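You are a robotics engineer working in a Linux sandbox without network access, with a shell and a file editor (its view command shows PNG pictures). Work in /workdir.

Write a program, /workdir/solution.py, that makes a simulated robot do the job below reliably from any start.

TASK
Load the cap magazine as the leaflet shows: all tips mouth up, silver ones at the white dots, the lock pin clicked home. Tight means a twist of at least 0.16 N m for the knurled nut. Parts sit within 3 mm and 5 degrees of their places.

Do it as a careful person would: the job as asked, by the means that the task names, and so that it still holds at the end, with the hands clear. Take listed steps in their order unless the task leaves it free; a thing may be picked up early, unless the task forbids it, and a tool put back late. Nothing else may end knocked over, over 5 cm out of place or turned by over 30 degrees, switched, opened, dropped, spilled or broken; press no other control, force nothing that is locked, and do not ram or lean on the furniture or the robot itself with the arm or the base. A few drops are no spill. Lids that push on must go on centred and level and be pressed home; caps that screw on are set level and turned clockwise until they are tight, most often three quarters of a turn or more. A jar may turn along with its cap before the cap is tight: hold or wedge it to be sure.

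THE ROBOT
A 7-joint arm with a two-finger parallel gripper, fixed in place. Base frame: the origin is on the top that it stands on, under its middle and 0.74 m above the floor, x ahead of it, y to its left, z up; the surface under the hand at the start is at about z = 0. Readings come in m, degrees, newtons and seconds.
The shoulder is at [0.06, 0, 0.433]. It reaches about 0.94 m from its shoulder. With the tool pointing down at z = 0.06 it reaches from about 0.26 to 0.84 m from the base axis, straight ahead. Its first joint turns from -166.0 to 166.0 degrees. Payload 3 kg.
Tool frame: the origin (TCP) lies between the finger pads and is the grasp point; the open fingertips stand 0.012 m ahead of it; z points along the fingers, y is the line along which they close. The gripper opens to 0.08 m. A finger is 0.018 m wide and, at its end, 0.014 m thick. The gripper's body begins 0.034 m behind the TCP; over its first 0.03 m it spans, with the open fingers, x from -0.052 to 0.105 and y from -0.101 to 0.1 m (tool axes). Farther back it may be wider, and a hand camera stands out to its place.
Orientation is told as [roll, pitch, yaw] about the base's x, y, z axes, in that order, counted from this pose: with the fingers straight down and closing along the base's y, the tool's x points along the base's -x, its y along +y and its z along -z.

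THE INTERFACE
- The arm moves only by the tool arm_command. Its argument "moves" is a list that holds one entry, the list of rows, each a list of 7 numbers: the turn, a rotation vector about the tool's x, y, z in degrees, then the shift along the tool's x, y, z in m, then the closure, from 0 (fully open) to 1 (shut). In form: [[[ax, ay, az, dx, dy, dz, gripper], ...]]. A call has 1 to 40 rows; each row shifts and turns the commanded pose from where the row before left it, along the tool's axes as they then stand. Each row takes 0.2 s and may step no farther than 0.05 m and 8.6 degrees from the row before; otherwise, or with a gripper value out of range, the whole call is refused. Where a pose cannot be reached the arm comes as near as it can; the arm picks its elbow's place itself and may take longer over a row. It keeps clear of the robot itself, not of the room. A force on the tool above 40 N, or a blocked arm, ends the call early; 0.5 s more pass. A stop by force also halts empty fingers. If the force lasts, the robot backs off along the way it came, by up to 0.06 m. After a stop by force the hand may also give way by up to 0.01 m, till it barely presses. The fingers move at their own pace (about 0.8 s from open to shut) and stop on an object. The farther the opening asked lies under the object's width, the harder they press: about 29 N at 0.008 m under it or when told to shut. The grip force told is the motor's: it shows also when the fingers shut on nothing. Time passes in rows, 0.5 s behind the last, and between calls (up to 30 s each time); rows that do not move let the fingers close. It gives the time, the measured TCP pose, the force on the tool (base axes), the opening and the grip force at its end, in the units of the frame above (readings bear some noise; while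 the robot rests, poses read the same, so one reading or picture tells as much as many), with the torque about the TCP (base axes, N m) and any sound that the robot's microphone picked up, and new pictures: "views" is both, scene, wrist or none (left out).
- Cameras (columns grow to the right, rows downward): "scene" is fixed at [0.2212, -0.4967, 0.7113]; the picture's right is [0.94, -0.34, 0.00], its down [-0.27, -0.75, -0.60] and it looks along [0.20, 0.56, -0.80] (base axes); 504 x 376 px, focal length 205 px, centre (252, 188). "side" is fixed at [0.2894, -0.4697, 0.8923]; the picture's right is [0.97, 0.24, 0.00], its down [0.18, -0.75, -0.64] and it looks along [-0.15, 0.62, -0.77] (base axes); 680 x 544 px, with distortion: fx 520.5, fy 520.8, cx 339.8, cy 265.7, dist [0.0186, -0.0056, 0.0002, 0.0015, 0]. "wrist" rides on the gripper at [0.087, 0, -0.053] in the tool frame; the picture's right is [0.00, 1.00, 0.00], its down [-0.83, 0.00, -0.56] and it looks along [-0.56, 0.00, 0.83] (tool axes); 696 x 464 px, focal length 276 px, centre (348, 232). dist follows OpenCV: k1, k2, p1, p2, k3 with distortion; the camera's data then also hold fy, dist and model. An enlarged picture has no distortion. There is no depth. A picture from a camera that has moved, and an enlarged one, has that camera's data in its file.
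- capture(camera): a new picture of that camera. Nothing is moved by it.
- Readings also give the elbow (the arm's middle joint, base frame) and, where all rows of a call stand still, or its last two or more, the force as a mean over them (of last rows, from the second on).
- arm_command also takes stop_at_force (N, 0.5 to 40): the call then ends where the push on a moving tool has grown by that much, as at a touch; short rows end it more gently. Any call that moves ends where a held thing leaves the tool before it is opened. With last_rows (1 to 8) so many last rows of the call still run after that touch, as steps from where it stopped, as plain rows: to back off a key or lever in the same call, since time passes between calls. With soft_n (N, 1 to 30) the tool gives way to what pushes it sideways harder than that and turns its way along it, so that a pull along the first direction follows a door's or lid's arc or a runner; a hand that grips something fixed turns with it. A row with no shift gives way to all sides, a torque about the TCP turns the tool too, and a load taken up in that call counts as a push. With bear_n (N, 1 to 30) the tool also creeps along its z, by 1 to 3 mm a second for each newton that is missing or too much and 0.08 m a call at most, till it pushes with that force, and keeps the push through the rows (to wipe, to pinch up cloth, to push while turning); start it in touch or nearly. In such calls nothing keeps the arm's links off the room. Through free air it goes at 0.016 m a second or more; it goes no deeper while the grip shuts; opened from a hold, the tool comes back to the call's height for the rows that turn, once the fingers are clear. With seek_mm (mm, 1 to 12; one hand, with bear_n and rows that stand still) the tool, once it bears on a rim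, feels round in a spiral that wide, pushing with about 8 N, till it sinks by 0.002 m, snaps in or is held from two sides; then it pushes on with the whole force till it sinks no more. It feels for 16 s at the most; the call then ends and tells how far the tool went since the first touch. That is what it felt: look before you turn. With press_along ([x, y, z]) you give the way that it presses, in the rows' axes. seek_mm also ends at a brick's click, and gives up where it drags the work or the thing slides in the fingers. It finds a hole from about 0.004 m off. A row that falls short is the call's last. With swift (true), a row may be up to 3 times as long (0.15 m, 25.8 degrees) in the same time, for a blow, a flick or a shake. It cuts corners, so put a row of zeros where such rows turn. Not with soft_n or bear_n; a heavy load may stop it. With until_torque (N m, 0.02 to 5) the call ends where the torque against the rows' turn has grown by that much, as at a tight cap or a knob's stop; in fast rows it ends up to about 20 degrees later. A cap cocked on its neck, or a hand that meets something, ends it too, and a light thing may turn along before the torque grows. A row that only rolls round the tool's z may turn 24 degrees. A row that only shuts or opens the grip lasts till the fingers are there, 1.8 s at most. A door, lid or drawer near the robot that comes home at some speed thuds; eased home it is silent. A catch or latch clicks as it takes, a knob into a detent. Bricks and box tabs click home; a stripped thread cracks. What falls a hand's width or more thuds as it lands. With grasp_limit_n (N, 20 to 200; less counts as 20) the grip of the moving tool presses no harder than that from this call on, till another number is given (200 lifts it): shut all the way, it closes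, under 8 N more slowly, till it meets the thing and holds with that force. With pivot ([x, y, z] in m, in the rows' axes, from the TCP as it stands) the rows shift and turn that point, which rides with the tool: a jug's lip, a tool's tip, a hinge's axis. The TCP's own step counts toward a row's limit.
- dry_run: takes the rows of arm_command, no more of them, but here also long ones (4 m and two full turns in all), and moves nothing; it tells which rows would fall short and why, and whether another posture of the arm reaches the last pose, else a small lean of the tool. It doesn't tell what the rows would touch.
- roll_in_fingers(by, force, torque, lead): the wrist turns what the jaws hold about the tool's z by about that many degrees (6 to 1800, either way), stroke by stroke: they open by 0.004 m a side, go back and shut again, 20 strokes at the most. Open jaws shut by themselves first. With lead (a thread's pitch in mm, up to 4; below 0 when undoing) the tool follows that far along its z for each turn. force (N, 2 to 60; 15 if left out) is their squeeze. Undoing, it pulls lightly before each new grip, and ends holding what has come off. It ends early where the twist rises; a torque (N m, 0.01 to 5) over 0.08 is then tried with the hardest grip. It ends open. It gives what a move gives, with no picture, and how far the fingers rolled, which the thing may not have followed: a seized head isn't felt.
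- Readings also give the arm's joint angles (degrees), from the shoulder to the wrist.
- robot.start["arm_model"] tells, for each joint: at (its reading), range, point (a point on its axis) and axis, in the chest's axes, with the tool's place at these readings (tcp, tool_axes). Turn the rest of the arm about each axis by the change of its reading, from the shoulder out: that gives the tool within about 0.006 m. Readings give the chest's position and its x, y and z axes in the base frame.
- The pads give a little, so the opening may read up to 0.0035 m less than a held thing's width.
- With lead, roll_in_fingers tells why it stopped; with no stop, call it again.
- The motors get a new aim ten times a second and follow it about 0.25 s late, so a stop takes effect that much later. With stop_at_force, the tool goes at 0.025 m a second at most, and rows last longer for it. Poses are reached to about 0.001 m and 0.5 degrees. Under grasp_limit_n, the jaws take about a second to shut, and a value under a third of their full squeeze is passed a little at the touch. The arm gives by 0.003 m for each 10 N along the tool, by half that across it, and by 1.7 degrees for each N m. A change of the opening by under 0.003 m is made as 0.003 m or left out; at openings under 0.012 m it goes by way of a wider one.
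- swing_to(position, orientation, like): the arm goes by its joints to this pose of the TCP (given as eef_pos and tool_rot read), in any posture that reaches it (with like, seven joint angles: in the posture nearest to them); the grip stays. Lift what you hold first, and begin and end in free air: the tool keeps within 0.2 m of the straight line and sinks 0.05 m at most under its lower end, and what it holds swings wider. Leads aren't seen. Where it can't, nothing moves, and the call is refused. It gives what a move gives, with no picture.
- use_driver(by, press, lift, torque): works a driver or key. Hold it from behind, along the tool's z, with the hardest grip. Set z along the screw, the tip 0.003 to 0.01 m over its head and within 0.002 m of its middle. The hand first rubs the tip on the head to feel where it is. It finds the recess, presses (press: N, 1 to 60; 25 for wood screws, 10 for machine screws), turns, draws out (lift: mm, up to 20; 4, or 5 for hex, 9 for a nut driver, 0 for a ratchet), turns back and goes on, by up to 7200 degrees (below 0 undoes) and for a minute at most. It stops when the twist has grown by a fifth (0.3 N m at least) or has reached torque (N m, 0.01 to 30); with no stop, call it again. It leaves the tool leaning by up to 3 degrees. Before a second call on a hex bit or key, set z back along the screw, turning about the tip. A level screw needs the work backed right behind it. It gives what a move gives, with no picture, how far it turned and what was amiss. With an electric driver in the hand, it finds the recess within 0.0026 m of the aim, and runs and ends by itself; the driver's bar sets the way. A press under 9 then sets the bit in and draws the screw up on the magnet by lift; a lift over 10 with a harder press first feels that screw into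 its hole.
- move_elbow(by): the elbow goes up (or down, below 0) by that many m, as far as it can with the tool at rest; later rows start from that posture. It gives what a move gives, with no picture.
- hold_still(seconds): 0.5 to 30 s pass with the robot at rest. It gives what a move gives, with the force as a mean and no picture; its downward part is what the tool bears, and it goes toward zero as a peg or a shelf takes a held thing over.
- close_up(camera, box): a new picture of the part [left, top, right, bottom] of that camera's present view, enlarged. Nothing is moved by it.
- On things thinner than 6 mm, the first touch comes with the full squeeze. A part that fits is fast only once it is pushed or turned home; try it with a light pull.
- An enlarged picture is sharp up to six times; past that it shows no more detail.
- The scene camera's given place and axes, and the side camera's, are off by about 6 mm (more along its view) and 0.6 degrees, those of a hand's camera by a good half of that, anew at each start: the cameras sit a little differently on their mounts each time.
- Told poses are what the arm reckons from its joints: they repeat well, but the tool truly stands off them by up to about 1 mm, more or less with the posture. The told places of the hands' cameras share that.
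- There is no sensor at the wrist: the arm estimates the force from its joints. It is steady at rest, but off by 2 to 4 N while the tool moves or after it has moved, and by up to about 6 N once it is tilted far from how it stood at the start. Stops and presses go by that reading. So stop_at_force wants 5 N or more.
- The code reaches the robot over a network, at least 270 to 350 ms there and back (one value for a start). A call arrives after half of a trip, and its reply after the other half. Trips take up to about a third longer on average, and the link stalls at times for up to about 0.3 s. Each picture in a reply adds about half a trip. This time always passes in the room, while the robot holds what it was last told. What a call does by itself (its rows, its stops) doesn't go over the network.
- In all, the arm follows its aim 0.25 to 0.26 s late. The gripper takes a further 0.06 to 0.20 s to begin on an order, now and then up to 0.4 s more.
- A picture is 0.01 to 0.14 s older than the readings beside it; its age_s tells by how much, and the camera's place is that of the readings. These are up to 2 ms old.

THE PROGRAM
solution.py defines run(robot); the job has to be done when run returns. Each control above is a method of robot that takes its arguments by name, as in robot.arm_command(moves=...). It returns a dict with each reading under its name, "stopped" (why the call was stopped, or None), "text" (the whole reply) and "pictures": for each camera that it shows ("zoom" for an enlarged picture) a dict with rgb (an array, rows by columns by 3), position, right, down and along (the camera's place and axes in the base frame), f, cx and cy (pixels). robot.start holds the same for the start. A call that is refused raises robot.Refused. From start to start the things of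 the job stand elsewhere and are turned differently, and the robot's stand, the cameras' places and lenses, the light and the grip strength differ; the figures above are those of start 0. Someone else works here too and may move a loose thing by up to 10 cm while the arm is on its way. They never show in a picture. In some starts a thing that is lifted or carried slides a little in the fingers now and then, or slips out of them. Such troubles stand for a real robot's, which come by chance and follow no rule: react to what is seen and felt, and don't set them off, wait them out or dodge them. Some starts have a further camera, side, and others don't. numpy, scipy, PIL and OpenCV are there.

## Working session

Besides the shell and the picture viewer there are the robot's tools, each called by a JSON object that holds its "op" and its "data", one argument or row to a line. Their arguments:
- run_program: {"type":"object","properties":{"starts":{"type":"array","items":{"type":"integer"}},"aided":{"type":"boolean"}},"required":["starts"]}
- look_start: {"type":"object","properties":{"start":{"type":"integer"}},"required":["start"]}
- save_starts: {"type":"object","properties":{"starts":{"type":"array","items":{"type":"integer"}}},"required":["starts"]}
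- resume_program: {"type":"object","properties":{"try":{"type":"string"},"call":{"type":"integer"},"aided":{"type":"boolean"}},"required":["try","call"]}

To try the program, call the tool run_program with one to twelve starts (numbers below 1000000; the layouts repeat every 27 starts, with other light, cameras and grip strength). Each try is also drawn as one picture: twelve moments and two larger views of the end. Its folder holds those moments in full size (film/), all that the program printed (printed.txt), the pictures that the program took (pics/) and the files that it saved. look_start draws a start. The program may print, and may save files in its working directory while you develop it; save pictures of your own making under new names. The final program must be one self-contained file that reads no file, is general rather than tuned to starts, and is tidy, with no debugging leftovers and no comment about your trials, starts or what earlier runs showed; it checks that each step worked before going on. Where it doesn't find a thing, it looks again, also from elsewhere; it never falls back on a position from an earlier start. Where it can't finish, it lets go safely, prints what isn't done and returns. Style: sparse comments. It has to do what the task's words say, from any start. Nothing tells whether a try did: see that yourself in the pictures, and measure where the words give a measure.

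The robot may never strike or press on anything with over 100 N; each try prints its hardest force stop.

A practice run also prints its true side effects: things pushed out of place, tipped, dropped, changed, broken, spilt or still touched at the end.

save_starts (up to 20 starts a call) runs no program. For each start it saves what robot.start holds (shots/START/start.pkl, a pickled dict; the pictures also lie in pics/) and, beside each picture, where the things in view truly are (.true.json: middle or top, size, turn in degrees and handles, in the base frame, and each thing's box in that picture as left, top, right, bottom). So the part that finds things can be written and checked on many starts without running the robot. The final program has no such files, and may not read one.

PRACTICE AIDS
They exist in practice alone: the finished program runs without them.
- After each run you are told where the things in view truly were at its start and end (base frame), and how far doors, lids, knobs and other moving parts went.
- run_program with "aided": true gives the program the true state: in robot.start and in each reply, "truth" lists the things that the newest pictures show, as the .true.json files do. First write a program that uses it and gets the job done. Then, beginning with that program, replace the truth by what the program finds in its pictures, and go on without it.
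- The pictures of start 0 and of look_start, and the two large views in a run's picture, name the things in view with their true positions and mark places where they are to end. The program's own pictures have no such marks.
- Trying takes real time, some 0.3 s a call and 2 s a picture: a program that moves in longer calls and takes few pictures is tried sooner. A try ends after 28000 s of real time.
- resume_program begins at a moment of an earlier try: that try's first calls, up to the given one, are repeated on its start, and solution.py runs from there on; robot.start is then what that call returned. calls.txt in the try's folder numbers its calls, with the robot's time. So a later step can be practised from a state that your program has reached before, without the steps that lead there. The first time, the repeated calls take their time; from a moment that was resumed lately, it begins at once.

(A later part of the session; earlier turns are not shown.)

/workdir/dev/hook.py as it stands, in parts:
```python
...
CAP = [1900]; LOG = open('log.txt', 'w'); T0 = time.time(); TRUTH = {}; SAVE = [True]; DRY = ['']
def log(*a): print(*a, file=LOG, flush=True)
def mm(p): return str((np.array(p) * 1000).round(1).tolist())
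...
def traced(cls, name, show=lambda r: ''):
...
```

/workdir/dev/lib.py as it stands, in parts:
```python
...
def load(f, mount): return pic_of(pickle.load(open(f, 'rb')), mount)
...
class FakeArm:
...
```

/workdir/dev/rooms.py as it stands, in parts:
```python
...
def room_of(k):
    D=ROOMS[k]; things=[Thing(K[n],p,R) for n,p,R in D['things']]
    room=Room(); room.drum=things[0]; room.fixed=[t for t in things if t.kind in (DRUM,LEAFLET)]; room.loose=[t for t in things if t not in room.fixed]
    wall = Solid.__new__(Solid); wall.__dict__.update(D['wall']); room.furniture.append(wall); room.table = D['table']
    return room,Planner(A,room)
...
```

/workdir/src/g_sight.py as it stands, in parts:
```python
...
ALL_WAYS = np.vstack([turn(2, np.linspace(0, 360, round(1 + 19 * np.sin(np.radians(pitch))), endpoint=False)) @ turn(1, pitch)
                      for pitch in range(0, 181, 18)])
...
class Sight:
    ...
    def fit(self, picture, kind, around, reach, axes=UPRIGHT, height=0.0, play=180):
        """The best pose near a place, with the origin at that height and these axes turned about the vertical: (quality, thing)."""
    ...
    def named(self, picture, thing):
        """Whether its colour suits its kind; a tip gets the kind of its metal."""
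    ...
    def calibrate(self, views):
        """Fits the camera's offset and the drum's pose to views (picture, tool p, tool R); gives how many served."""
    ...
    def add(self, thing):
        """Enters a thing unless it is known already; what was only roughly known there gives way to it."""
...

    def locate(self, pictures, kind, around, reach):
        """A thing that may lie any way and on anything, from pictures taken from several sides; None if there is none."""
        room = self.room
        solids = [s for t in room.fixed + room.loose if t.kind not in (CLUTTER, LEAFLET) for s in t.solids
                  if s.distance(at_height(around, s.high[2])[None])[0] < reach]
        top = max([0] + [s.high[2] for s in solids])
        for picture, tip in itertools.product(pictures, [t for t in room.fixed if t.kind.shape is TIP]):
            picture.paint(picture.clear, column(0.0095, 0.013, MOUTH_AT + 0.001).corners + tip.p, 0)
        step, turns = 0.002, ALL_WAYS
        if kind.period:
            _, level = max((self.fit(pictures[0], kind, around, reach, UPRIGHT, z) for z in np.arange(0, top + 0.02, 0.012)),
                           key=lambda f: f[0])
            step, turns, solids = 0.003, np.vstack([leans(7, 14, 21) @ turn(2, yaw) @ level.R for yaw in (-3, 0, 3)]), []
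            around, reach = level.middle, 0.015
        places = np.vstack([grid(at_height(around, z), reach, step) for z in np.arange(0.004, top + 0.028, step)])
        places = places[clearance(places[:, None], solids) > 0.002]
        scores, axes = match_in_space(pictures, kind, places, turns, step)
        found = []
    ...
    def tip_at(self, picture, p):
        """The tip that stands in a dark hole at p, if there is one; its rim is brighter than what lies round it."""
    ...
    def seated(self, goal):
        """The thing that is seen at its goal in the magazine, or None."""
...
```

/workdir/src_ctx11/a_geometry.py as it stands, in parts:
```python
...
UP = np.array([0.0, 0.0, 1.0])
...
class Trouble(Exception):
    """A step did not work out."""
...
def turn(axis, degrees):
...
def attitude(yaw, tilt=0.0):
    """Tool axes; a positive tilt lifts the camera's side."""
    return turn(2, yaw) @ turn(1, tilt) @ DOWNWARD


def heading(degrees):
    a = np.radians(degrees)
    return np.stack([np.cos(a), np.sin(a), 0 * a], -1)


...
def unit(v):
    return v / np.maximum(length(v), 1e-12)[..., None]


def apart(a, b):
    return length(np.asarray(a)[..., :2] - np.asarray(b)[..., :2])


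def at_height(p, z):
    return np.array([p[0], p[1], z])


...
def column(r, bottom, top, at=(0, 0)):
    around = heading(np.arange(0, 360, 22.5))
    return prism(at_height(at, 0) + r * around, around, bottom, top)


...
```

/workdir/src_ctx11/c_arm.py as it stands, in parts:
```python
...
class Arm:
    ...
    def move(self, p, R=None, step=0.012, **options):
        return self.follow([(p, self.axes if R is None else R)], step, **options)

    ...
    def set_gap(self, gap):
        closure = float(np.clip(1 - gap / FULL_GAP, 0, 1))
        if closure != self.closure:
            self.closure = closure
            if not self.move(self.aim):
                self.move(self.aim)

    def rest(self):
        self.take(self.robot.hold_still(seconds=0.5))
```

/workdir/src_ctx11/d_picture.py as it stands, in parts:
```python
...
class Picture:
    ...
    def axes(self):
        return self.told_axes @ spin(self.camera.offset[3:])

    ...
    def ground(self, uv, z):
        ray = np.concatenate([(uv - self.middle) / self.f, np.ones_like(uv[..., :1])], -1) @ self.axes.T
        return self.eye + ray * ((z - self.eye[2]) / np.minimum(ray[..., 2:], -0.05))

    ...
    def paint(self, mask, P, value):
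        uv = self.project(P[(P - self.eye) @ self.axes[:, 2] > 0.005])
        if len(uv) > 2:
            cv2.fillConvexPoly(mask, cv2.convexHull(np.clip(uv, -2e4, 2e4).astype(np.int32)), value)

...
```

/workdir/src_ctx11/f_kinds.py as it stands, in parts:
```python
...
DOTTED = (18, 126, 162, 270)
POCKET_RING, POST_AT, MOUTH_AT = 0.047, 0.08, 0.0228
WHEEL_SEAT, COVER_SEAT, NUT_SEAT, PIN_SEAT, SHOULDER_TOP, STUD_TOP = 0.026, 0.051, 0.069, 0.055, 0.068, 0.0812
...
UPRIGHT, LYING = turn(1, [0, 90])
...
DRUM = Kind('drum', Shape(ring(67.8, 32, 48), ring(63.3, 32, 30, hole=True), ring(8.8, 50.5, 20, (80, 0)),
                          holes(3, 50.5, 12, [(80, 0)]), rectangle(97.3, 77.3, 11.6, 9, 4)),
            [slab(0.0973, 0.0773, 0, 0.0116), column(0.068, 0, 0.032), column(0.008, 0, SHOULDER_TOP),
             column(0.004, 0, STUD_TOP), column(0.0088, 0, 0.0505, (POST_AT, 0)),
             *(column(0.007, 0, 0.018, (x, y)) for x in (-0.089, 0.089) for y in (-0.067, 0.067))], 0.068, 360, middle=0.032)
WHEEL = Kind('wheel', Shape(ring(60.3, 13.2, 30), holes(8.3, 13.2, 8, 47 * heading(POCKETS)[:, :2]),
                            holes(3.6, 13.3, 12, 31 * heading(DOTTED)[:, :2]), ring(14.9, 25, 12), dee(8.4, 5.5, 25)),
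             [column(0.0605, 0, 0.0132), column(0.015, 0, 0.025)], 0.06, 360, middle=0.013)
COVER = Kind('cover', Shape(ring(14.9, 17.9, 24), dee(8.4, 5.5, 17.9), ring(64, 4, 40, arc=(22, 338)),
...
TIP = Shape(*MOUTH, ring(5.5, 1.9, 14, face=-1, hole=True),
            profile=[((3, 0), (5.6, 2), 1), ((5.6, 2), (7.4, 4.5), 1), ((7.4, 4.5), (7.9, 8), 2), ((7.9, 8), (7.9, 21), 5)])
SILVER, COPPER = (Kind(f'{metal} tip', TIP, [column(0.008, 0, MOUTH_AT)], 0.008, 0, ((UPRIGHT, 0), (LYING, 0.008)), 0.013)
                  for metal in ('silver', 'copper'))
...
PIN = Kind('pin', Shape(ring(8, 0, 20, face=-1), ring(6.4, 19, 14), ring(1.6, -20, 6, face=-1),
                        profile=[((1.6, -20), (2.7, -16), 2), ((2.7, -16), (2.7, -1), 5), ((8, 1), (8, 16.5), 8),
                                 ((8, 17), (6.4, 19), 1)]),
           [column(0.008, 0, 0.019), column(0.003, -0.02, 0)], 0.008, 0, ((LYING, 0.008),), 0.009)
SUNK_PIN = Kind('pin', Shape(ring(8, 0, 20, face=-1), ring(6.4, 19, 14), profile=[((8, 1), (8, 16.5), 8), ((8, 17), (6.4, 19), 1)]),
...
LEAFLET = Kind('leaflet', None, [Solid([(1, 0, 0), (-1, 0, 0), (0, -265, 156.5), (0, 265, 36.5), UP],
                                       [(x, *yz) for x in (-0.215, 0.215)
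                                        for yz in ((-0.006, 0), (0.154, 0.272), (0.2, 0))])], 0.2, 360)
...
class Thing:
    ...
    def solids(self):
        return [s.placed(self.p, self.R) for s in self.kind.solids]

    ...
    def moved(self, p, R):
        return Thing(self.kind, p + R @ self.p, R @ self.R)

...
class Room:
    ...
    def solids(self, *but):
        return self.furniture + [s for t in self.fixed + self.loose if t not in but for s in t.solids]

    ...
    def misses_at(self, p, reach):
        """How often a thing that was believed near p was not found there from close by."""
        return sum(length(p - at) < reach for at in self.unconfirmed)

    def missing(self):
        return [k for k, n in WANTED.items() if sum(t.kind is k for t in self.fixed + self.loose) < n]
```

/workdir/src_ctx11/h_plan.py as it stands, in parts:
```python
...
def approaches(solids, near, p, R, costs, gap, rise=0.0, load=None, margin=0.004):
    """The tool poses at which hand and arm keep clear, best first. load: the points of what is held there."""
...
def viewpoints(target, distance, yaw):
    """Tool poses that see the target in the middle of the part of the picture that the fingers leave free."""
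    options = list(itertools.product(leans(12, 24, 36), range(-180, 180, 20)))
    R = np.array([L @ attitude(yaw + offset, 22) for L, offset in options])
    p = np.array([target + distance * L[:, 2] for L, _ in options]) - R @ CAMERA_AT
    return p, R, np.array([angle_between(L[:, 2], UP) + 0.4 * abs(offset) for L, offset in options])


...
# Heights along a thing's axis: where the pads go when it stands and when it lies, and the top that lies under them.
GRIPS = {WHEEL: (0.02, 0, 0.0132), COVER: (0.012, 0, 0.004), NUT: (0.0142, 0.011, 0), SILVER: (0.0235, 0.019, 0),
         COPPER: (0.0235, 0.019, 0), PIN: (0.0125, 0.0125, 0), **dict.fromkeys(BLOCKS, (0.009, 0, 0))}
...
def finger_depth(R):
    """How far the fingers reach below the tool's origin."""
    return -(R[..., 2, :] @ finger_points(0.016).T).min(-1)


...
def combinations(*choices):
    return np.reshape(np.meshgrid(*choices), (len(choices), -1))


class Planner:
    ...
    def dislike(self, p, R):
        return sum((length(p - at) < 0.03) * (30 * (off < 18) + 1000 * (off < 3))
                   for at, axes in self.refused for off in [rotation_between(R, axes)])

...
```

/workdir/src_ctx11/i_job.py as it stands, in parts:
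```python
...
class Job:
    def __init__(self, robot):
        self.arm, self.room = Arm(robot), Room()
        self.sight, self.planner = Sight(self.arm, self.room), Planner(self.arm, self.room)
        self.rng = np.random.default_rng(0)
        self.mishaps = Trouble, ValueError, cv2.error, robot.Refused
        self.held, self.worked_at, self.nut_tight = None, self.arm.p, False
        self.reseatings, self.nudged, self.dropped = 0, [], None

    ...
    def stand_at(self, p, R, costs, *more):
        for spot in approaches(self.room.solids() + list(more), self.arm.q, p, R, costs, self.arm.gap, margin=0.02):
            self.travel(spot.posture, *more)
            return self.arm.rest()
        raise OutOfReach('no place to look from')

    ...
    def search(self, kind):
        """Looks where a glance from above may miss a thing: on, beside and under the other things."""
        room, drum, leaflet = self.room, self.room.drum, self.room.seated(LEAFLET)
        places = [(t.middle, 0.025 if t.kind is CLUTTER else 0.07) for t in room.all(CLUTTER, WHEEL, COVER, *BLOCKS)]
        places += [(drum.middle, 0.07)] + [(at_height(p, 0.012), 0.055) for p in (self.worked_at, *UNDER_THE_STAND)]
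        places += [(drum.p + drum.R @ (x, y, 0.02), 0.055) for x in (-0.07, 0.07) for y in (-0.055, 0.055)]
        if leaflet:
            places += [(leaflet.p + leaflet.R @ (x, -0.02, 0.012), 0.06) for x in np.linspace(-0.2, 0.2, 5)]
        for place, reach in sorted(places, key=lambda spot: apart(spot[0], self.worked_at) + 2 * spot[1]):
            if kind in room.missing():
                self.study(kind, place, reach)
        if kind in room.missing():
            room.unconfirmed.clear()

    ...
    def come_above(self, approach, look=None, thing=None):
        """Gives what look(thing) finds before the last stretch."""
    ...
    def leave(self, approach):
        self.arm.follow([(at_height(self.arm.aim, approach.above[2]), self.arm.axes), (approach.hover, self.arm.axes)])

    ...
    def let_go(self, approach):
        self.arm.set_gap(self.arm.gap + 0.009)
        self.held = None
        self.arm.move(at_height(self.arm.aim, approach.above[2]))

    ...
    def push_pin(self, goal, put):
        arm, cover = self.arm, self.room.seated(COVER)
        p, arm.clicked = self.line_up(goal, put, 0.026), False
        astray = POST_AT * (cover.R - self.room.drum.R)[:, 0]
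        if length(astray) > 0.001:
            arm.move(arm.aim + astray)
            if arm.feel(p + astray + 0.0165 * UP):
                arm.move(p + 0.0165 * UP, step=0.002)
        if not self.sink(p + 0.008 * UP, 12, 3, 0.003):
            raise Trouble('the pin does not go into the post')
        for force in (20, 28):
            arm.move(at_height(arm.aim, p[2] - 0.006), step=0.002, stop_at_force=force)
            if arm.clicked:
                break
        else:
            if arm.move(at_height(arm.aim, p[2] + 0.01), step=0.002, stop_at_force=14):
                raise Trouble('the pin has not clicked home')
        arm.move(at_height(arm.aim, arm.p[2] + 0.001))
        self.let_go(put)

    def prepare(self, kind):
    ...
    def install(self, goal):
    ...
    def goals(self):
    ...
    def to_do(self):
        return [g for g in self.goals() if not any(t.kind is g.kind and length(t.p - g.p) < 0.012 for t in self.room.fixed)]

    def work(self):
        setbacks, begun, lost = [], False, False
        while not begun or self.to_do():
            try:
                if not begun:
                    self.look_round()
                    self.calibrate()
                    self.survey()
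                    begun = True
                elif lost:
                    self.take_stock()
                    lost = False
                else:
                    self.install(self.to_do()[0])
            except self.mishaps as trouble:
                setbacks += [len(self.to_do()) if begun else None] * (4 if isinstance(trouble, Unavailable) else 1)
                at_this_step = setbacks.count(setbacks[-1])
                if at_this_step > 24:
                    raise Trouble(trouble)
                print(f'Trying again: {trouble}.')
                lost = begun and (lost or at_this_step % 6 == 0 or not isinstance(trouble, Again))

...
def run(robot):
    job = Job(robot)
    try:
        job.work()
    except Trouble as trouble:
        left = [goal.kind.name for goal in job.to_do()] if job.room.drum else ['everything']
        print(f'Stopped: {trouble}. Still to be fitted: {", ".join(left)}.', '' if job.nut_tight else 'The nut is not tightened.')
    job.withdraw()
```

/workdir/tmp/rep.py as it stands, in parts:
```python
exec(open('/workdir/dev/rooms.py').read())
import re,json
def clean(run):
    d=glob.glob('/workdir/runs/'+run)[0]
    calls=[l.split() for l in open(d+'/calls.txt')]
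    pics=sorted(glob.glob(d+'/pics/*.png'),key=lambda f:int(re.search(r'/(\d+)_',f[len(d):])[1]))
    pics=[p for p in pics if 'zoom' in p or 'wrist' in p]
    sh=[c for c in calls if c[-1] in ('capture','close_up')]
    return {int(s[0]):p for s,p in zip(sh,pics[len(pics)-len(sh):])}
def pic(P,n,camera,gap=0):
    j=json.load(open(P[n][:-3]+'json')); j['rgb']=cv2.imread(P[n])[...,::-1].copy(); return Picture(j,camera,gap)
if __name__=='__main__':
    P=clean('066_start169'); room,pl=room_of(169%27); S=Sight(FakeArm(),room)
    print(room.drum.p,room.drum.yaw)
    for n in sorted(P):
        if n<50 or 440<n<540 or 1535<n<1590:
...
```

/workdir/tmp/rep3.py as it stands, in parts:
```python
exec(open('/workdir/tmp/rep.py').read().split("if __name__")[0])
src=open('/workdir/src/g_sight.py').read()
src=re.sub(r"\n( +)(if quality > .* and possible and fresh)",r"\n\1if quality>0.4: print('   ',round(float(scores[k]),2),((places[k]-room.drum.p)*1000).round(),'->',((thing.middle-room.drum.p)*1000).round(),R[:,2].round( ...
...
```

View /workdir/tmp/o.png

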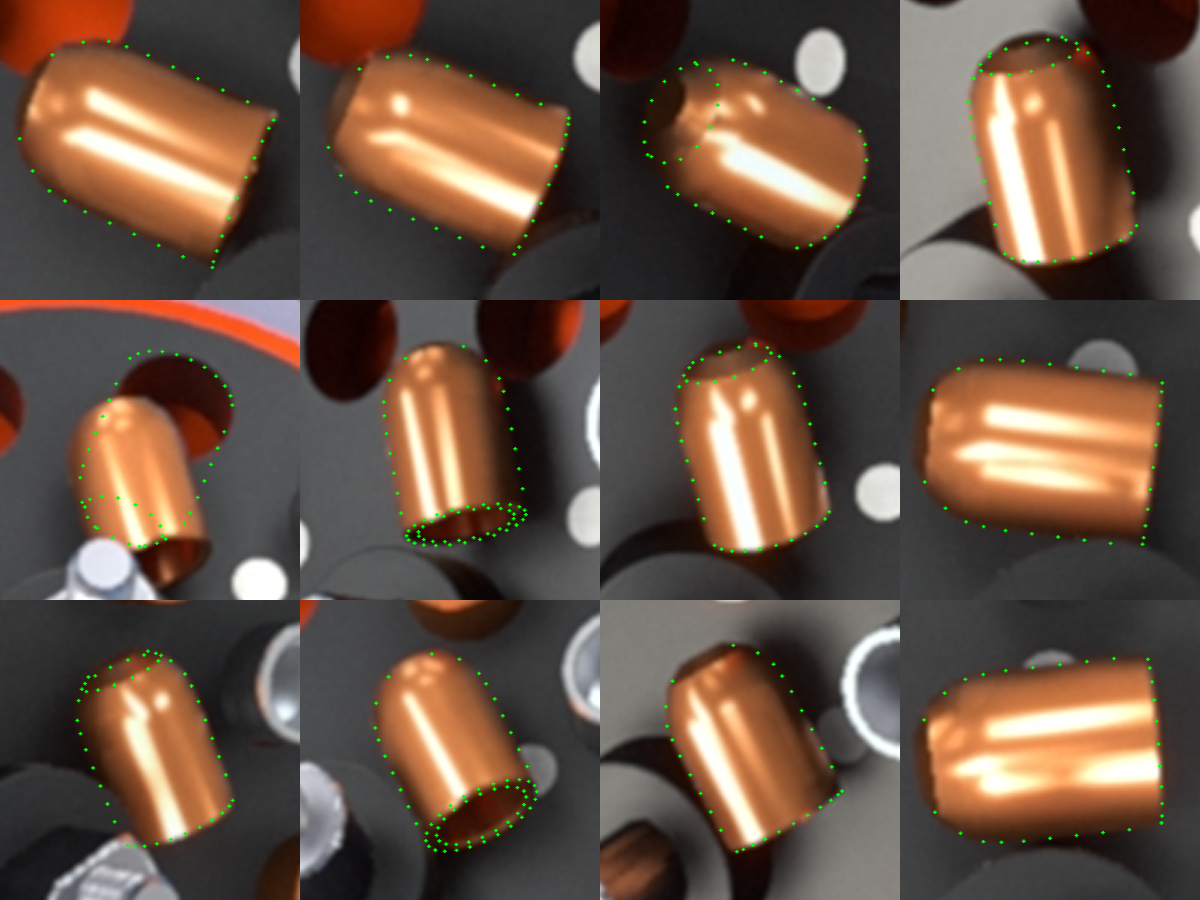

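```bash
cd /workdir && python3 - <<'E'
s=open('src/g_sight.py').read()
s=s.replace("""        for picture, tip in itertools.product(pictures, [t for t in room.fixed if t.kind.shape is TIP]):
            picture.paint(picture.clear, column(0.0095, 0.013, MOUTH_AT + 0.001).corners + tip.p, 0)
        step, turns = 0.002, ALL_WAYS
""","""        self.hide_seated_tips(*pictures)
        step, turns = 0.002, ALL_WAYS
""")
s=s.replace('''    def locate(self, pictures, kind, around, reach):
''','''    def hide_seated_tips(self, *pictures):
        for picture, tip in itertools.product(pictures, [t for t in self.room.fixed if t.kind.shape is TIP]):
            picture.paint(picture.clear, column(0.0095, WHEEL_TOP, MOUTH_AT + 0.001).corners + tip.p, 0)

    def tip_on_wheel(self, wheel):
        """A tip that lies flat on the wheel, or None."""
        drift, picture = self.drift(wheel), self.picture(wheel.middle, 0.07)
        self.hide_seated_tips(picture)
        quality, tip = max((self.fit(picture, SILVER, wheel.p + 0.032 * way, 0.015, LYING, wheel.p[2] + WHEEL_TOP + 0.008)
                            for way in heading(np.arange(0, 360, 45))), key=lambda f: f[0])
        sure = quality > 0.6 and self.room.misses_at(tip.middle, 0.006) < 2 and self.named(picture, tip)
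        return tip.moved(-at_height(drift, 0), UPRIGHT) if sure else None

    def locate(self, pictures, kind, around, reach):
''')
open('src/g_sight.py','w').write(s)
s=open('src/f_kinds.py').read()
s=s.replace("POCKET_RING, POST_AT, MOUTH_AT = 0.047, 0.08, 0.0228","POCKET_RING, POST_AT, MOUTH_AT, WHEEL_TOP, PIN_TOP = 0.047, 0.08, 0.0228, 0.0132, 0.019")
s=s.replace("[column(0.0605, 0, 0.0132),","[column(0.0605, 0, WHEEL_TOP),").replace("column(0.008, 0, 0.019)","column(0.008, 0, PIN_TOP)")
open('src/f_kinds.py','w').write(s)
s=open('src/h_plan.py').read()
s=s.replace("WHEEL: (0.02, 0, 0.0132)","WHEEL: (0.02, 0, WHEEL_TOP)")
open('src/h_plan.py','w').write(s)
E
cat > tmp/rep7.py <<'E'
exec(open('/workdir/tmp/rep.py').read().split("if __name__")[0])
import sys
out=[]
for d in sorted(glob.glob('/workdir/runs/06[236]_start*'))[int(sys.argv[1])::2]:
    run=d.split('/')[-1]; st=int(run.split('start')[1]); P=clean(run); room,pl=room_of(st%27); S=Sight(FakeArm(),room)
    J={n:json.load(open(P[n][:-3]+'json')) for n in P}; N=sorted(P)
    V=[pic(P,n,S.camera) for n in N if n<45 and J[n]['f']>300 and J[n]['position'][2]<0.3]
    first=V[0].ground(V[0].size/2.,0.032); room.drum.p=S.fit(V[0],DRUM,first,0.018)[1].p; room.drum.R=S.fit(V[0],DRUM,first,0.018)[1].R
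    S.calibrate([(p,p.tool_p,p.tool_R) for p in V]); j=Job.__new__(Job); j.room=room; base=list(room.fixed); res=[]
    for a,b in zip(N,N[1:]):
        if a>60 and b==a+1 and 0.22<J[a]['position'][2]<0.26 and 600<J[a]['f']<800 and J[b]['f']>1000 and J[a]['position']==J[b]['position']:
            c=pic(P,a,S.camera)
            if apart(c.ground(c.size/2.,0.039),room.drum.p)>0.01: continue
            room.fixed=list(base); G=j.goals(); room.fixed.append(G[0]); S.picture=lambda *a_:c
            S.drift(G[0]); room.fixed+=[g for g in j.goals()[1:11] if S.tip_at(c,g.p)]
            S.hide_seated_tips(c); wheel=G[0]
            q,t=max((S.fit(c, SILVER, wheel.p + 0.032 * way, 0.015, LYING, wheel.p[2] + WHEEL_TOP + 0.008) for way in heading(np.arange(0, 360, 45))), key=lambda f: f[0])
            res.append(f'{a}:{len(room.fixed)-len(base)-1}:{q:.2f}'+('*'*int(q>0.55)))
    print(run,' '.join(res),flush=True)
E
(python3 tmp/rep7.py 0 > tmp/a0.txt 2>&1 & python3 tmp/rep7.py 1 > tmp/a1.txt 2>&1; wait); sort tmp/a0.txt tmp/a1.txt
```

```text
062_start144 247:4:0.36 471:10:0.40
062_start145 237:4:0.40
062_start146 214:1:0.35 590:4:0.36
062_start147 80:0:0.24 374:4:0.37 426:4:0.38 712:10:0.35
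062_start148 255:4:0.39 475:10:0.37
062_start149 156:0:0.37 629:10:0.40
062_start150 69:0:0.39 304:4:0.37 596:10:0.48 677:10:0.47
062_start151 244:3:0.35 331:4:0.36 559:10:0.38
062_start152 123:1:0.37 278:4:0.41 505:10:0.54 536:10:0.50 577:10:0.43
062_start153 239:4:0.39 295:4:0.39 376:4:0.46 429:4:0.38 616:9:0.39 735:10:0.44
062_start154 309:4:0.38 412:6:0.41 599:10:0.45
062_start155 242:4:0.37 465:10:0.34
063_start156 80:0:0.30 382:4:0.46 608:10:0.39
063_start157 240:4:0.39 459:10:0.40
063_start158 250:4:0.35 383:5:0.35 635:10:0.28
063_start159 83:0:0.25 151:0:0.23 220:0:0.36 956:0:0.29 1015:0:0.25 1060:0:0.27 1105:0:0.34 1150:0:0.33
063_start160 74:0:0.29 311:4:0.36 552:10:0.34
063_start161 241:4:0.36 465:10:0.42
063_start162 103:0:0.39 304:4:0.43
063_start163 248:4:0.47
063_start164 110:1:0.35 254:4:0.37 476:10:0.46
063_start165 117:0:0.39 314:4:0.41 526:10:0.44
063_start166 148:1:0.41 318:4:0.43 553:10:0.48
063_start167 248:4:0.36 485:10:0.34
066_start168 239:4:0.44
066_start169 244:4:0.42 430:8:0.78* 737:9:0.73* 991:9:0.74* 1603:9:0.71* 1772:9:0.72* 2026:9:0.67*
066_start170 230:4:0.43 468:10:0.36
066_start171 68:0:0.27 305:4:0.35 339:4:0.35 384:4:0.35 446:5:0.35 518:6:0.35 712:10:0.35 745:10:0.31 776:10:0.31 810:10:0.31 843:10:0.30 889:10:0.37 922:10:0.29 974:10:0.32
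066_start172 249:4:0.34 480:10:0.41
066_start173 146:1:0.38 203:1:0.37 564:4:0.42 783:10:0.43
066_start174 110:0:0.36 288:3:0.38 342:3:0.39 415:3:0.38 502:4:0.36 570:5:0.37 791:10:0.47
066_start175 255:4:0.35 426:8:0.38 574:10:0.33
066_start176 227:4:0.50 256:4:0.54 333:4:0.55* 376:4:0.47 611:10:0.50 642:10:0.50 687:10:0.55
066_start177 243:4:0.39 526:10:0.50
066_start178 255:3:0.37 317:3:0.46 391:4:0.36 531:7:0.37 703:10:0.35
066_start179 255:4:0.37 481:10:0.43
```

```bash
cd /workdir && python3 - <<'E'
s=open('src/i_job.py').read()
def rep(a,b):
    global s
    assert s.count(a)==1,a
    s=s.replace(a,b)
rep("self.held, self.worked_at, self.nut_tight = None, self.arm.p, False","self.held, self.worked_at, self.nut_tight, self.pin_home = None, self.arm.p, False, False")
rep("""        room, drum, leaflet = self.room, self.room.drum, self.room.seated(LEAFLET)
        places = [(t.middle""","""        room, drum, leaflet = self.room, self.room.drum, self.room.seated(LEAFLET)
        if kind.shape is TIP and kind in room.missing():
            self.stand_at(*viewpoints(drum.middle, 0.22, drum.yaw + 90))
            tip = self.sight.tip_on_wheel(room.seated(WHEEL))
            if tip:
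                self.sight.add(tip)
        places = [(t.middle""")
rep("""        for force in (20, 28):
            arm.move(at_height(arm.aim, p[2] - 0.006), step=0.002, stop_at_force=force)
            if arm.clicked:
                break
        else:
            if arm.move(at_height(arm.aim, p[2] + 0.01), step=0.002, stop_at_force=14):
                raise Trouble('the pin has not clicked home')
        arm.move(at_height(arm.aim, arm.p[2] + 0.001))
        self.let_go(put)
""","""        arm.move(at_height(arm.aim, p[2] - 0.006), step=0.002, stop_at_force=20)
        arm.move(at_height(arm.aim, arm.p[2] + 0.001))
        self.let_go(put)

    def press_pin(self):
        \"\"\"Presses on the pin's head, since the fingers that hold it may come to rest on the cover before it is home.\"\"\"
        arm, room, pin = self.arm, self.room, self.room.seated(PIN)
        yaw, tilt = combinations(np.arange(0, 360, 20), (0, 20, -20, 40, -40))
        R = attitude(yaw, tilt)
        p = pin.p + np.outer(PIN_TOP + finger_depth(R), UP)
        press = next(approaches(room.solids(pin), arm.q, p, R, self.planner.dislike(p, R) + abs(tilt), 0, 0.015), None)
        if not press:
            raise Trouble('the pin is out of reach')
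        arm.set_gap(0)
        self.come_above(press)
        for force in (18, 30):
            arm.move(press.p - 0.012 * UP, step=0.0015, stop_at_force=force)
            arm.move(press.above)
            if arm.clicked:
                break
        self.leave(press)
        self.pin_home = arm.clicked and self.sight.seated(pin) is not None
        if not self.pin_home:
            raise Trouble('the pin has not clicked home')
""")
rep("        while not begun or self.to_do():","        while not self.pin_home:")
rep("""                else:
                    self.install(self.to_do()[0])
""","""                elif self.to_do():
                    self.install(self.to_do()[0])
                else:
                    self.press_pin()
""")
rep("""        print(f'Stopped: {trouble}. Still to be fitted: {", ".join(left)}.', '' if job.nut_tight else 'The nut is not tightened.')
""","""        left += ['tightening the nut'] * (not job.nut_tight) + ['pressing the pin home']
        print(f'Stopped: {trouble}. Not done: {", ".join(left)}.')
""")
open('src/i_job.py','w').write(s)
E
cat dev/hook.py; grep -n "SUNK_PIN\|def attitude" -A1 src/*.py | head -20
```

```text
import pickle, time
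np.set_printoptions(precision=4, suppress=True, linewidth=170)
CAP = [1900]; LOG = open('log.txt', 'w'); T0 = time.time(); TRUTH = {}; SAVE = [True]; DRY = ['']
def log(*a): print(*a, file=LOG, flush=True)
def mm(p): return str((np.array(p) * 1000).round(1).tolist())
_take = Arm.take
def take(self, reply):
    _take(self, reply); self.n = getattr(self, 'n', -1) + 1; self.t = reply['time_s']; self.F = reply['wrist_force']
    if 'truth' in reply: self.truth = reply['truth']
    extra = [l for l in self.text.split('\n') if l.split(':')[0] not in ('time_s','eef_pos','tool_rot','wrist_force','mean force','wrist_torque','finger_gap','grasp_force','joint angles','elbow','chest position','chest axes','stops so far','truth',"joints allow a turn about the tool's z of") and 'picture' not in l and l.strip()]
    if extra: log(f'  [{self.n}] t{self.t}', mm(self.p), 'F', self.F, 'gap', round(self.gap * 1000, 1), ' | '.join(extra).replace("the commanded pose now lies on the row's line, as far along as the tool got", '').replace('the force on the tool changed by as much as was asked', 'FORCE')[:400])
Arm.take = take
_reaches = Arm.reaches
def reaches(self, way):
    r = _reaches(self, way); self.n += 1
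    if not r: log('  dry run refuses', DRY[0][-200:])
    return r
Arm.reaches = reaches
_picture = Sight.picture
class Overtime(BaseException): pass
def picture(self, p=None, radius=None):
    if time.time() - T0 > CAP[0]: raise Overtime
    pic = _picture(self, p, radius); self.arm.n += 1; pic.n = self.arm.n; pic.truth = TRUTH.get('last')
    if SAVE[0]:
        ok, png = cv2.imencode('.jpg', pic.rgb[..., ::-1], [cv2.IMWRITE_JPEG_QUALITY, 97, cv2.IMWRITE_JPEG_SAMPLING_FACTOR, cv2.IMWRITE_JPEG_SAMPLING_FACTOR_444])
        with open('shots.pkl', 'ab') as f:
            pickle.dump(dict(n=pic.n, jpg=png, f=pic.f, cx=pic.middle[0], cy=pic.middle[1], position=pic.told_at, right=pic.told_axes[:, 0], down=pic.told_axes[:, 1], along=pic.told_axes[:, 2],
                             arm_p=self.arm.p, arm_R=self.arm.R, gap=pic.gap, camera=dict(self.camera.__dict__), truth=pic.truth, at=p, radius=radius), f)
    return pic
Sight.picture = picture
def nearest(pic, thing):
    if not pic.truth: return ''
    t = min(pic.truth, key=lambda t: apart(np.array(t['centre']), thing.middle))
    return f"| {t['name']} d{apart(np.array(t['centre']), thing.middle) * 1000:.1f} yaw{t['yaw']} tilt{t['tilt']} z{t['foot_top_z'][0]}"
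_fit = Sight.fit
def fit(self, pic, kind, around, reach, axes=UPRIGHT, *a, **k):
    q, t = _fit(self, pic, kind, around, reach, axes, *a, **k)
    up = abs(t.R[2, 2]) > 0.5
    log(f'  fit[{pic.n}] {kind.name} pitch{angle_between(t.R[:, 2], UP):.0f} q{q:.2f}', mm(t.p), f'yaw{t.yaw if up else bearing(t.R[:, 2]):.1f} tint', self.tint(pic, t).round(2), nearest(pic, t))
    return q, t
Sight.fit = fit
def traced(cls, name, show=lambda r: ''):
    f = getattr(cls, name)
    def g(self, *a, **k):
        arm = self.arm if hasattr(self, 'arm') else self
        log(f'{name}[{arm.n}] t{arm.t} real{time.time() - T0:.0f}', *[x.kind.name + mm(x.p) if isinstance(x, Thing) else x.name if isinstance(x, Kind) else mm(x) if isinstance(x, np.ndarray) and x.shape == (3,) else round(x, 4) if isinstance(x, float) else '' for x in a])
        try: r = f(self, *a, **k)
        except Trouble as e: log(f'  TROUBLE in {name}[{arm.n}]: {e}'); raise
        s = show(r)
        if s: log('  ->', s)
        return r
    setattr(cls, name, g)
traced(Sight, 'identify', lambda t: t.kind.name if t else 'nothing')
traced(Sight, 'find_leaflet', lambda r: f'{r[0]:.2f} {mm(r[1].p + r[1].R[:, 1] * 0.0965)} {r[1].yaw:.1f}')
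traced(Sight, 'find_wall', lambda s: f'{s.corners[0]} {bearing(s.normals[0]):.1f} {-s.offsets[2]:.3f}')
traced(Sight, 'calibrate', lambda r: f'views {r} q {np.round(QUAL[-14:], 2)}')
for n in ('scan',): traced(Sight, n)
for n in ('look_round', 'calibrate', 'install', 'take', 'set_down', 'let_go', 'inspect', 'straighten', 'tighten', 'take_stock', 'study', 'search', 'withdraw', 'make_room', 'grasp', 'fish'): traced(Job, n)
traced(Sight, 'locate', lambda t: f'{t.kind.name} {mm(t.p)} axis {t.R[:, 2].round(2)} q {np.round(QUAL[-22:], 2)}' if t else f'NOTHING q {np.round(QUAL[-16:], 2)}')
traced(Sight, 'nut_height', lambda h: f'{h} q{QUAL[-1]:.2f}')
traced(Arm, 'roll', str); traced(Arm, 'holds_twist', str)
traced(Job, 'sink', lambda r: str(r))
traced(Sight, 'seated', lambda t: (mm(t.p) + f' yaw{t.yaw:.1f}' if t else 'NOT SEEN') + f' q{QUAL[-1]:.2f}')
traced(Sight, 'drift', lambda d: mm(d) + f' q{QUAL[-1]:.2f}')
_survey = Job.survey
def survey(job):
    first = not hasattr(job, 'surveyed'); job.surveyed = 1; log(f'survey[{job.arm.n}] real{time.time() - T0:.0f}'); _survey(job)
    log('  missing', [k.name for k in job.room.missing()], 'loose', len(job.room.loose), 'offset', (job.sight.camera.offset * [1000, 1000, 1000, 57.3, 57.3, 57.3]).round(2), 'at', mm(job.sight.camera.at))
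    if first and len(job.room.fixed) < 3: pickle.dump(dict(wall=job.room.furniture[-1].__dict__, table=job.room.table, things=[(t.kind.name, t.p, t.R) for t in job.room.fixed + job.room.loose], mount=job.sight.camera.offset), open('room.pkl', 'wb'))
Job.survey = survey
_hold = Sight.hold
def hold(self, held):
    seen = _hold(self, held)
    log(f'  hold[{self.arm.n}] {held.kind.name}', 'NOT MADE OUT' if not seen else f'moved {mm(seen.middle - held.middle)} turned {np.degrees(Rotation.from_matrix(seen.R @ held.R.T).as_rotvec()).round(1)} now {mm(seen.middle)} q{QUAL[-2]:.2f}/{QUAL[-1]:.2f}', 'gap', round(self.arm.gap * 1000, 1))
    return seen
Sight.hold = hold
QUAL = []; _refine = refine
def refine(*a):
    r = _refine(*a); QUAL.append(r[0]); return r
_come = Job.come_above
def come_above(job, a, *m):
    log(f'  come[{job.arm.n}] to', mm(a.p), f'yaw{bearing(a.R[:, 1]) - 90:.0f} tilt{np.degrees(np.arcsin(a.R[2, 0])):.0f} cost{a.cost:.0f} way', mm(a.hover - a.above), 'q', a.posture.round())
    try: return _come(job, a, *m)
    finally:
        if abs(job.arm.q - a.posture).max() > 15: log('  posture is', job.arm.q)
Job.come_above = come_above
_swing = Arm.swing
def swing(arm, q, splits=2):
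    if splits < 2: log('  swing split', splits)
    return _swing(arm, q, splits)
Arm.swing = swing

class Spy:
    def __init__(self, robot): self.r = robot
    def __getattr__(self, name):
        f = getattr(self.r, name)
        if name not in ('capture', 'close_up', 'swing_to', 'dry_run'): return f
        def g(**k):
            try: reply = f(**k)
            except self.r.Refused as e: log('  REFUSED', name, str(e)[:150]); raise
            TRUTH['last'] = reply.get('truth'); DRY[0] = reply['text'] if name == 'dry_run' else ''; return reply
        return g
_init = Arm.__init__
Arm.__init__ = lambda self, robot: _init(self, Spy(robot))

_run = run
def run(robot):
    try: _run(robot)
    except Overtime: print('OVERTIME')
    finally: log('END real', round(time.time() - T0))
src/a_geometry.py:50:def attitude(yaw, tilt=0.0):
src/a_geometry.py-51-    """Tool axes; a positive tilt lifts the camera's side."""
--
src/f_kinds.py:53:SUNK_PIN = Kind('pin', Shape(ring(8, 0, 20, face=-1), ring(6.4, 19, 14), profile=[((8, 1), (8, 16.5), 8), ((8, 17), (6.4, 19), 1)]),
src/f_kinds.py-54-                [column(0.008, 0, PIN_TOP)], 0.008, 0, middle=0.009)
--
src/g_sight.py:300:        kind = SUNK_PIN if goal.kind is PIN else goal.kind
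src/g_sight.py-301-        _, seen = self.fit(picture, kind, goal.middle, 0.004, goal.R, goal.p[2], 12)
```

```bash
cd /workdir && python3 - <<'E'
s=open('src/i_job.py').read()
a=s.index("        for force in (18, 30):"); b=s.index("        if not self.pin_home:\n            raise")
s=s[:a]+"""        for force in (18, 30):
            self.pin_home = not arm.move(press.p - 0.012 * UP, step=0.0015, stop_at_force=force) and arm.clicked
            arm.move(press.above)
            if self.pin_home:
                break
        self.leave(press)
"""+s[b:]
open('src/i_job.py','w').write(s)
E
sed -i "s/'make_room', 'grasp', 'fish')/'make_room', 'grasp', 'fish', 'press_pin')/" dev/hook.py
cat >> dev/hook.py <<'E'
traced(Sight, 'tip_on_wheel', lambda t: f'{t.kind.name} {mm(t.middle)} axis {t.R[:, 2].round(2)}' if t else 'NOTHING')
E
cat > dev/drop.py <<'E'
CAP[0] = 2600
_seat = Job.seat; DROPPED = set()
def seat(job, goal, put):
    k = 14 - len(job.to_do())
    if k in (2, 6, 9) and k not in DROPPED:
        DROPPED.add(k); arm = job.arm; rng = np.random.default_rng(int(1e4 * abs(goal.p[0])))
        inward = unit(at_height(job.room.drum.p - goal.p, 0))
        arm.move(arm.aim + 0.013 * inward + 0.003 * UP, stop_at_force=10)
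        tilt = np.degrees(np.arcsin(arm.R[2, 0]))
        arm.move(arm.aim, arm.axes @ turn(1, (1 if (arm.axes @ turn(1, 10))[2, 0] > arm.axes[2, 0] else -1) * (40 if tilt < 15 else -45)), stop_at_force=10)
        arm.set_gap(arm.gap + 0.009); job.held = None; arm.rest(); log('DROPPED ON PURPOSE', k)
        raise Trouble('test drop')
    return _seat(job, goal, put)
Job.seat = seat
E
./x.sh drop
```

```text
(no output)
```

{"op": "run_program", "data": {
  "starts": [170,168,177,179],
  "aided": true
}}

```text
start 170: the program ran to its end; ended at 4476 s after 2582 calls; force stops 1, the hardest at 40 N; side effects: none; picture: runs/070_start170/film.png
truly, at the start (base frame, m): pocket wheel middle [0.116, 0.371, 0.013], turned -36.0 degrees; copper tip middle [0.09, 0.506, 0.012], turned 175.0 degrees; copper tip middle [0.17, 0.491, 0.012], turned -105.0 degrees; copper tip middle [0.274, 0.496, 0.016], turned -93.0 degrees; copper tip middle [0.138, 0.622, 0.012], turned -138.0 degrees; copper tip middle [0.314, 0.494, 0.016], turned -93.0 degrees; copper tip middle [0.316, 0.534, 0.016], turned -93.0 degrees; silver tip middle [0.276, -0.176, 0.012], turned -86.0 degrees; silver tip middle [0.376, -0.182, 0.012], turned 31.0 degrees; silver tip middle [0.372, -0.087, 0.012], turned -79.0 degrees; drum cover middle [0.218, 0.008, 0.009], turned -159.0 degrees; knurled nut middle [0.395, 0.515, 0.008], turned 53.0 degrees; lock pin middle [0.408, 0.12, 0.008], turned -126.0 degrees; copper tip block middle [0.275, 0.516, 0.008], turned -93.0 degrees
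truly, at the end (base frame, m): pocket wheel middle [0.275, 0.2, 0.039], turned -90.0 degrees; copper tip middle [0.261, 0.155, 0.038], turned 126.0 degrees; copper tip middle [0.237, 0.228, 0.038], turned -95.0 degrees; copper tip middle [0.322, 0.199, 0.038], turned -40.0 degrees; copper tip middle [0.237, 0.172, 0.038], turned 3.0 degrees; copper tip middle [0.313, 0.172, 0.038], turned 42.0 degrees; copper tip middle [0.261, 0.245, 0.038], turned -13.0 degrees; silver tip middle [0.313, 0.227, 0.038], turned 71.0 degrees; silver tip middle [0.29, 0.155, 0.037], turned -152.0 degrees; silver tip middle [0.228, 0.2, 0.038], turned -41.0 degrees; drum cover middle [0.275, 0.186, 0.06], turned -90.0 degrees; knurled nut middle [0.275, 0.2, 0.077], turned -68.0 degrees; lock pin middle [0.475, -0.234, 0.008], turned -91.0 degrees; coated tip block middle [0.275, -0.13, 0.007], turned -92.0 degrees; pin block middle [0.36, 0.03, 0.011], turned -90.0 degrees; leaflet middle [0.565, 0.129, 0.133], turned -95.0 degrees
Trying again: test drop.
Trying again: the silver tip slipped out of the fingers.
Trying again: the arm was stopped on its way (the held thing left the tool; the commanded pose is now the measured one).
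Trying again: test drop.
Trying again: the copper tip was not gripped well.
Trying again: test drop.
Trying again: no copper tip can be taken.
Trying again: no copper tip can be taken.
Trying again: no copper tip can be taken.
Trying again: the copper tip is no longer where it was.
Trying again: the copper tip was not gripped well.
Trying again: no copper tip can be taken.
Trying again: the copper tip has to be found again.
Trying again: the copper tip slipped out of the fingers.
Trying again: the pin needs another grip.
OVERTIME

start 168: the program ran to its end; ended at 1848 s after 1219 calls; force stops 0; side effects: none; picture: runs/070_start168/film.png
truly, at the start (base frame, m): pocket wheel middle [0.036, 0.325, 0.013], turned -84.0 degrees; copper tip middle [0.046, 0.509, 0.012], turned -120.0 degrees; copper tip middle [0.086, 0.57, 0.012], turned -16.0 degrees; copper tip middle [0.198, 0.526, 0.012], turned 131.0 degrees; copper tip middle [0.225, 0.706, 0.012], turned 174.0 degrees; copper tip middle [0.373, 0.591, 0.016], turned -74.0 degrees; copper tip middle [0.426, 0.615, 0.012], turned 105.0 degrees; silver tip middle [0.162, -0.079, 0.016], turned -87.0 degrees; silver tip middle [0.373, 0.008, 0.012], turned 119.0 degrees; silver tip middle [0.2, -0.036, 0.016], turned -87.0 degrees; drum cover middle [0.235, 0.105, 0.009], turned -162.0 degrees; knurled nut middle [0.423, 0.24, 0.008], turned 167.0 degrees; lock pin middle [0.385, 0.187, 0.008], turned -129.0 degrees; leaflet middle [0.579, 0.325, 0.133], turned -87.0 degrees; pin block middle [0.36, 0.13, 0.011], turned -90.0 degrees
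truly, at the end (base frame, m): pocket wheel middle [0.275, 0.3, 0.039], turned -91.0 degrees; copper tip middle [0.322, 0.299, 0.038], turned 115.0 degrees; copper tip middle [0.237, 0.329, 0.038], turned 45.0 degrees; copper tip middle [0.312, 0.272, 0.038], turned 80.0 degrees; copper tip middle [0.26, 0.256, 0.038], turned -165.0 degrees; copper tip middle [0.261, 0.345, 0.038], turned -174.0 degrees; copper tip middle [0.236, 0.274, 0.038], turned -177.0 degrees; silver tip middle [0.313, 0.327, 0.038], turned -36.0 degrees; silver tip middle [0.228, 0.301, 0.038], turned 42.0 degrees; silver tip middle [0.289, 0.255, 0.038], turned -161.0 degrees; silver tip middle [0.29, 0.344, 0.038], turned 54.0 degrees; drum cover middle [0.275, 0.286, 0.06], turned -90.0 degrees; knurled nut middle [0.275, 0.3, 0.077], turned -166.0 degrees; lock pin middle [0.275, 0.22, 0.054], turned -14.0 degrees; pin block middle [0.36, 0.13, 0.011], turned -90.0 degrees; leaflet middle [0.579, 0.325, 0.133], turned -87.0 degrees
Trying again: test drop.
Trying again: the arm does not reach that pose.
Trying again: the silver tip needs another grip.
Trying again: the arm does not reach that pose.
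Trying again: the arm does not reach that pose.
Trying again: the arm does not reach that pose.
Trying again: test drop.
Trying again: test drop.
Trying again: a part slipped out of the fingers.
Trying again: the copper tip needs another grip.
Trying again: a tip leans in its pocket.
Trying again: the pin needs another grip.

start 177: the program ran to its end; ended at 2106 s after 1298 calls; force stops 0; side effects: none; picture: runs/070_start177/film.png
truly, at the start (base frame, m): pocket wheel middle [0.095, 0.411, 0.013], turned 143.0 degrees; copper tip middle [0.28, 0.632, 0.012], turned -103.0 degrees; copper tip middle [0.26, 0.569, 0.012], turned -18.0 degrees; copper tip middle [0.346, 0.642, 0.016], turned -80.0 degrees; copper tip middle [0.339, 0.681, 0.016], turned -80.0 degrees; copper tip middle [0.382, 0.552, 0.012], turned -176.0 degrees; copper tip middle [0.381, 0.745, 0.008], turned -169.0 degrees; silver tip middle [0.373, 0.01, 0.012], turned 69.0 degrees; silver tip middle [0.187, -0.024, 0.016], turned -102.0 degrees; silver tip middle [0.393, -0.076, 0.012], turned 44.0 degrees; silver tip middle [0.428, 0.068, 0.012], turned -101.0 degrees; drum cover middle [0.237, 0.105, 0.009], turned -160.0 degrees; knurled nut middle [0.453, 0.14, 0.008], turned -49.0 degrees; lock pin middle [0.38, 0.062, 0.008], turned 144.0 degrees
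truly, at the end (base frame, m): pocket wheel middle [0.275, 0.3, 0.039], turned -88.0 degrees; copper tip middle [0.235, 0.327, 0.038], turned -59.0 degrees; copper tip middle [0.314, 0.274, 0.038], turned -60.0 degrees; copper tip middle [0.322, 0.302, 0.038], turned -70.0 degrees; copper tip middle [0.258, 0.344, 0.038], turned -41.0 degrees; copper tip middle [0.238, 0.271, 0.038], turned 165.0 degrees; copper tip middle [0.262, 0.255, 0.038], turned 98.0 degrees; silver tip middle [0.312, 0.329, 0.038], turned -92.0 degrees; silver tip middle [0.288, 0.345, 0.038], turned 17.0 degrees; silver tip middle [0.291, 0.256, 0.038], turned -158.0 degrees; silver tip middle [0.228, 0.298, 0.038], turned -80.0 degrees; drum cover middle [0.275, 0.286, 0.06], turned -90.0 degrees; knurled nut middle [0.275, 0.3, 0.077], turned -9.0 degrees; lock pin middle [0.275, 0.22, 0.054], turned -11.0 degrees; pin block middle [0.36, 0.13, 0.011], turned -90.0 degrees; coated tip block middle [0.202, -0.048, 0.008], turned -102.0 degrees
Trying again: the silver tip is no longer where it was.
Trying again: test drop.
Trying again: test drop.
Trying again: the copper tip needs another grip.
Trying again: the copper tip is no longer where it was.
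Trying again: test drop.
Trying again: the copper tip needs another grip.
Trying again: the copper tip needs another grip.
Trying again: the copper tip needs another grip.

start 179: the program ran to its end; ended at 2370 s after 1632 calls; force stops 0; side effects: none; picture: runs/070_start179/film.png
truly, at the start (base frame, m): pocket wheel middle [0.391, 0.286, 0.013], turned 140.0 degrees; copper tip middle [0.557, 0.417, 0.012], turned 51.0 degrees; copper tip middle [0.767, 0.4, 0.012], turned 129.0 degrees; copper tip middle [0.679, 0.311, 0.016], turned -135.0 degrees; copper tip middle [0.561, 0.366, 0.012], turned 126.0 degrees; copper tip middle [0.713, 0.142, 0.012], turned -178.0 degrees; copper tip middle [0.759, 0.324, 0.012], turned 70.0 degrees; silver tip middle [0.22, -0.245, 0.012], turned -28.0 degrees; silver tip middle [0.194, -0.059, 0.016], turned -139.0 degrees; silver tip middle [0.307, -0.18, 0.012], turned -46.0 degrees; silver tip middle [0.22, -0.089, 0.016], turned -139.0 degrees; drum cover middle [0.317, -0.02, 0.009], turned 152.0 degrees; knurled nut middle [0.598, 0.288, 0.008], turned 43.0 degrees; lock pin middle [0.481, -0.044, 0.008], turned -89.0 degrees; leaflet middle [0.616, -0.188, 0.133], turned -144.0 degrees; pin block middle [0.417, -0.092, 0.011], turned -135.0 degrees
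truly, at the end (base frame, m): pocket wheel middle [0.477, 0.089, 0.039], turned -136.0 degrees; copper tip middle [0.47, 0.136, 0.038], turned -108.0 degrees; copper tip middle [0.499, 0.13, 0.038], turned 30.0 degrees; copper tip middle [0.431, 0.097, 0.038], turned 85.0 degrees; copper tip middle [0.434, 0.069, 0.038], turned 162.0 degrees; copper tip middle [0.483, 0.042, 0.038], turned -27.0 degrees; copper tip middle [0.51, 0.055, 0.038], turned 114.0 degrees; silver tip middle [0.523, 0.081, 0.038], turned 4.0 degrees; silver tip middle [0.444, 0.123, 0.038], turned -78.0 degrees; silver tip middle [0.455, 0.047, 0.038], turned -67.0 degrees; silver tip middle [0.519, 0.11, 0.038], turned 90.0 degrees; drum cover middle [0.467, 0.079, 0.06], turned -135.0 degrees; knurled nut middle [0.477, 0.089, 0.077], turned 27.0 degrees; lock pin middle [0.421, 0.032, 0.054], turned 110.0 degrees; pin block middle [0.417, -0.092, 0.011], turned -135.0 degrees; leaflet middle [0.616, -0.188, 0.133], turned -144.0 degrees
Trying again: test drop.
Trying again: the silver tip slipped out of the fingers.
Trying again: the silver tip is no longer where it was.
Trying again: a tip leans in its pocket.
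Trying again: the copper tip was not gripped well.
Trying again: the copper tip slipped out of the fingers.
Trying again: the arm was stopped on its way (the held thing left the tool; the commanded pose is now the measured one).
Trying again: the copper tip is no longer where it was.
Trying again: the arm was stopped on its way (the held thing left the tool; the commanded pose is now the measured one).
Trying again: test drop.
Trying again: test drop.
Trying again: the copper tip needs another grip.
Trying again: the copper tip has shifted.
Trying again: the pin needs another grip.
Trying again: the pin has slid in the fingers.
Trying again: the pin needs another grip.
Trying again: the arm was stopped on its way (the held thing left the tool; the commanded pose is now the measured one).
Trying again: the pin needs another grip.
```

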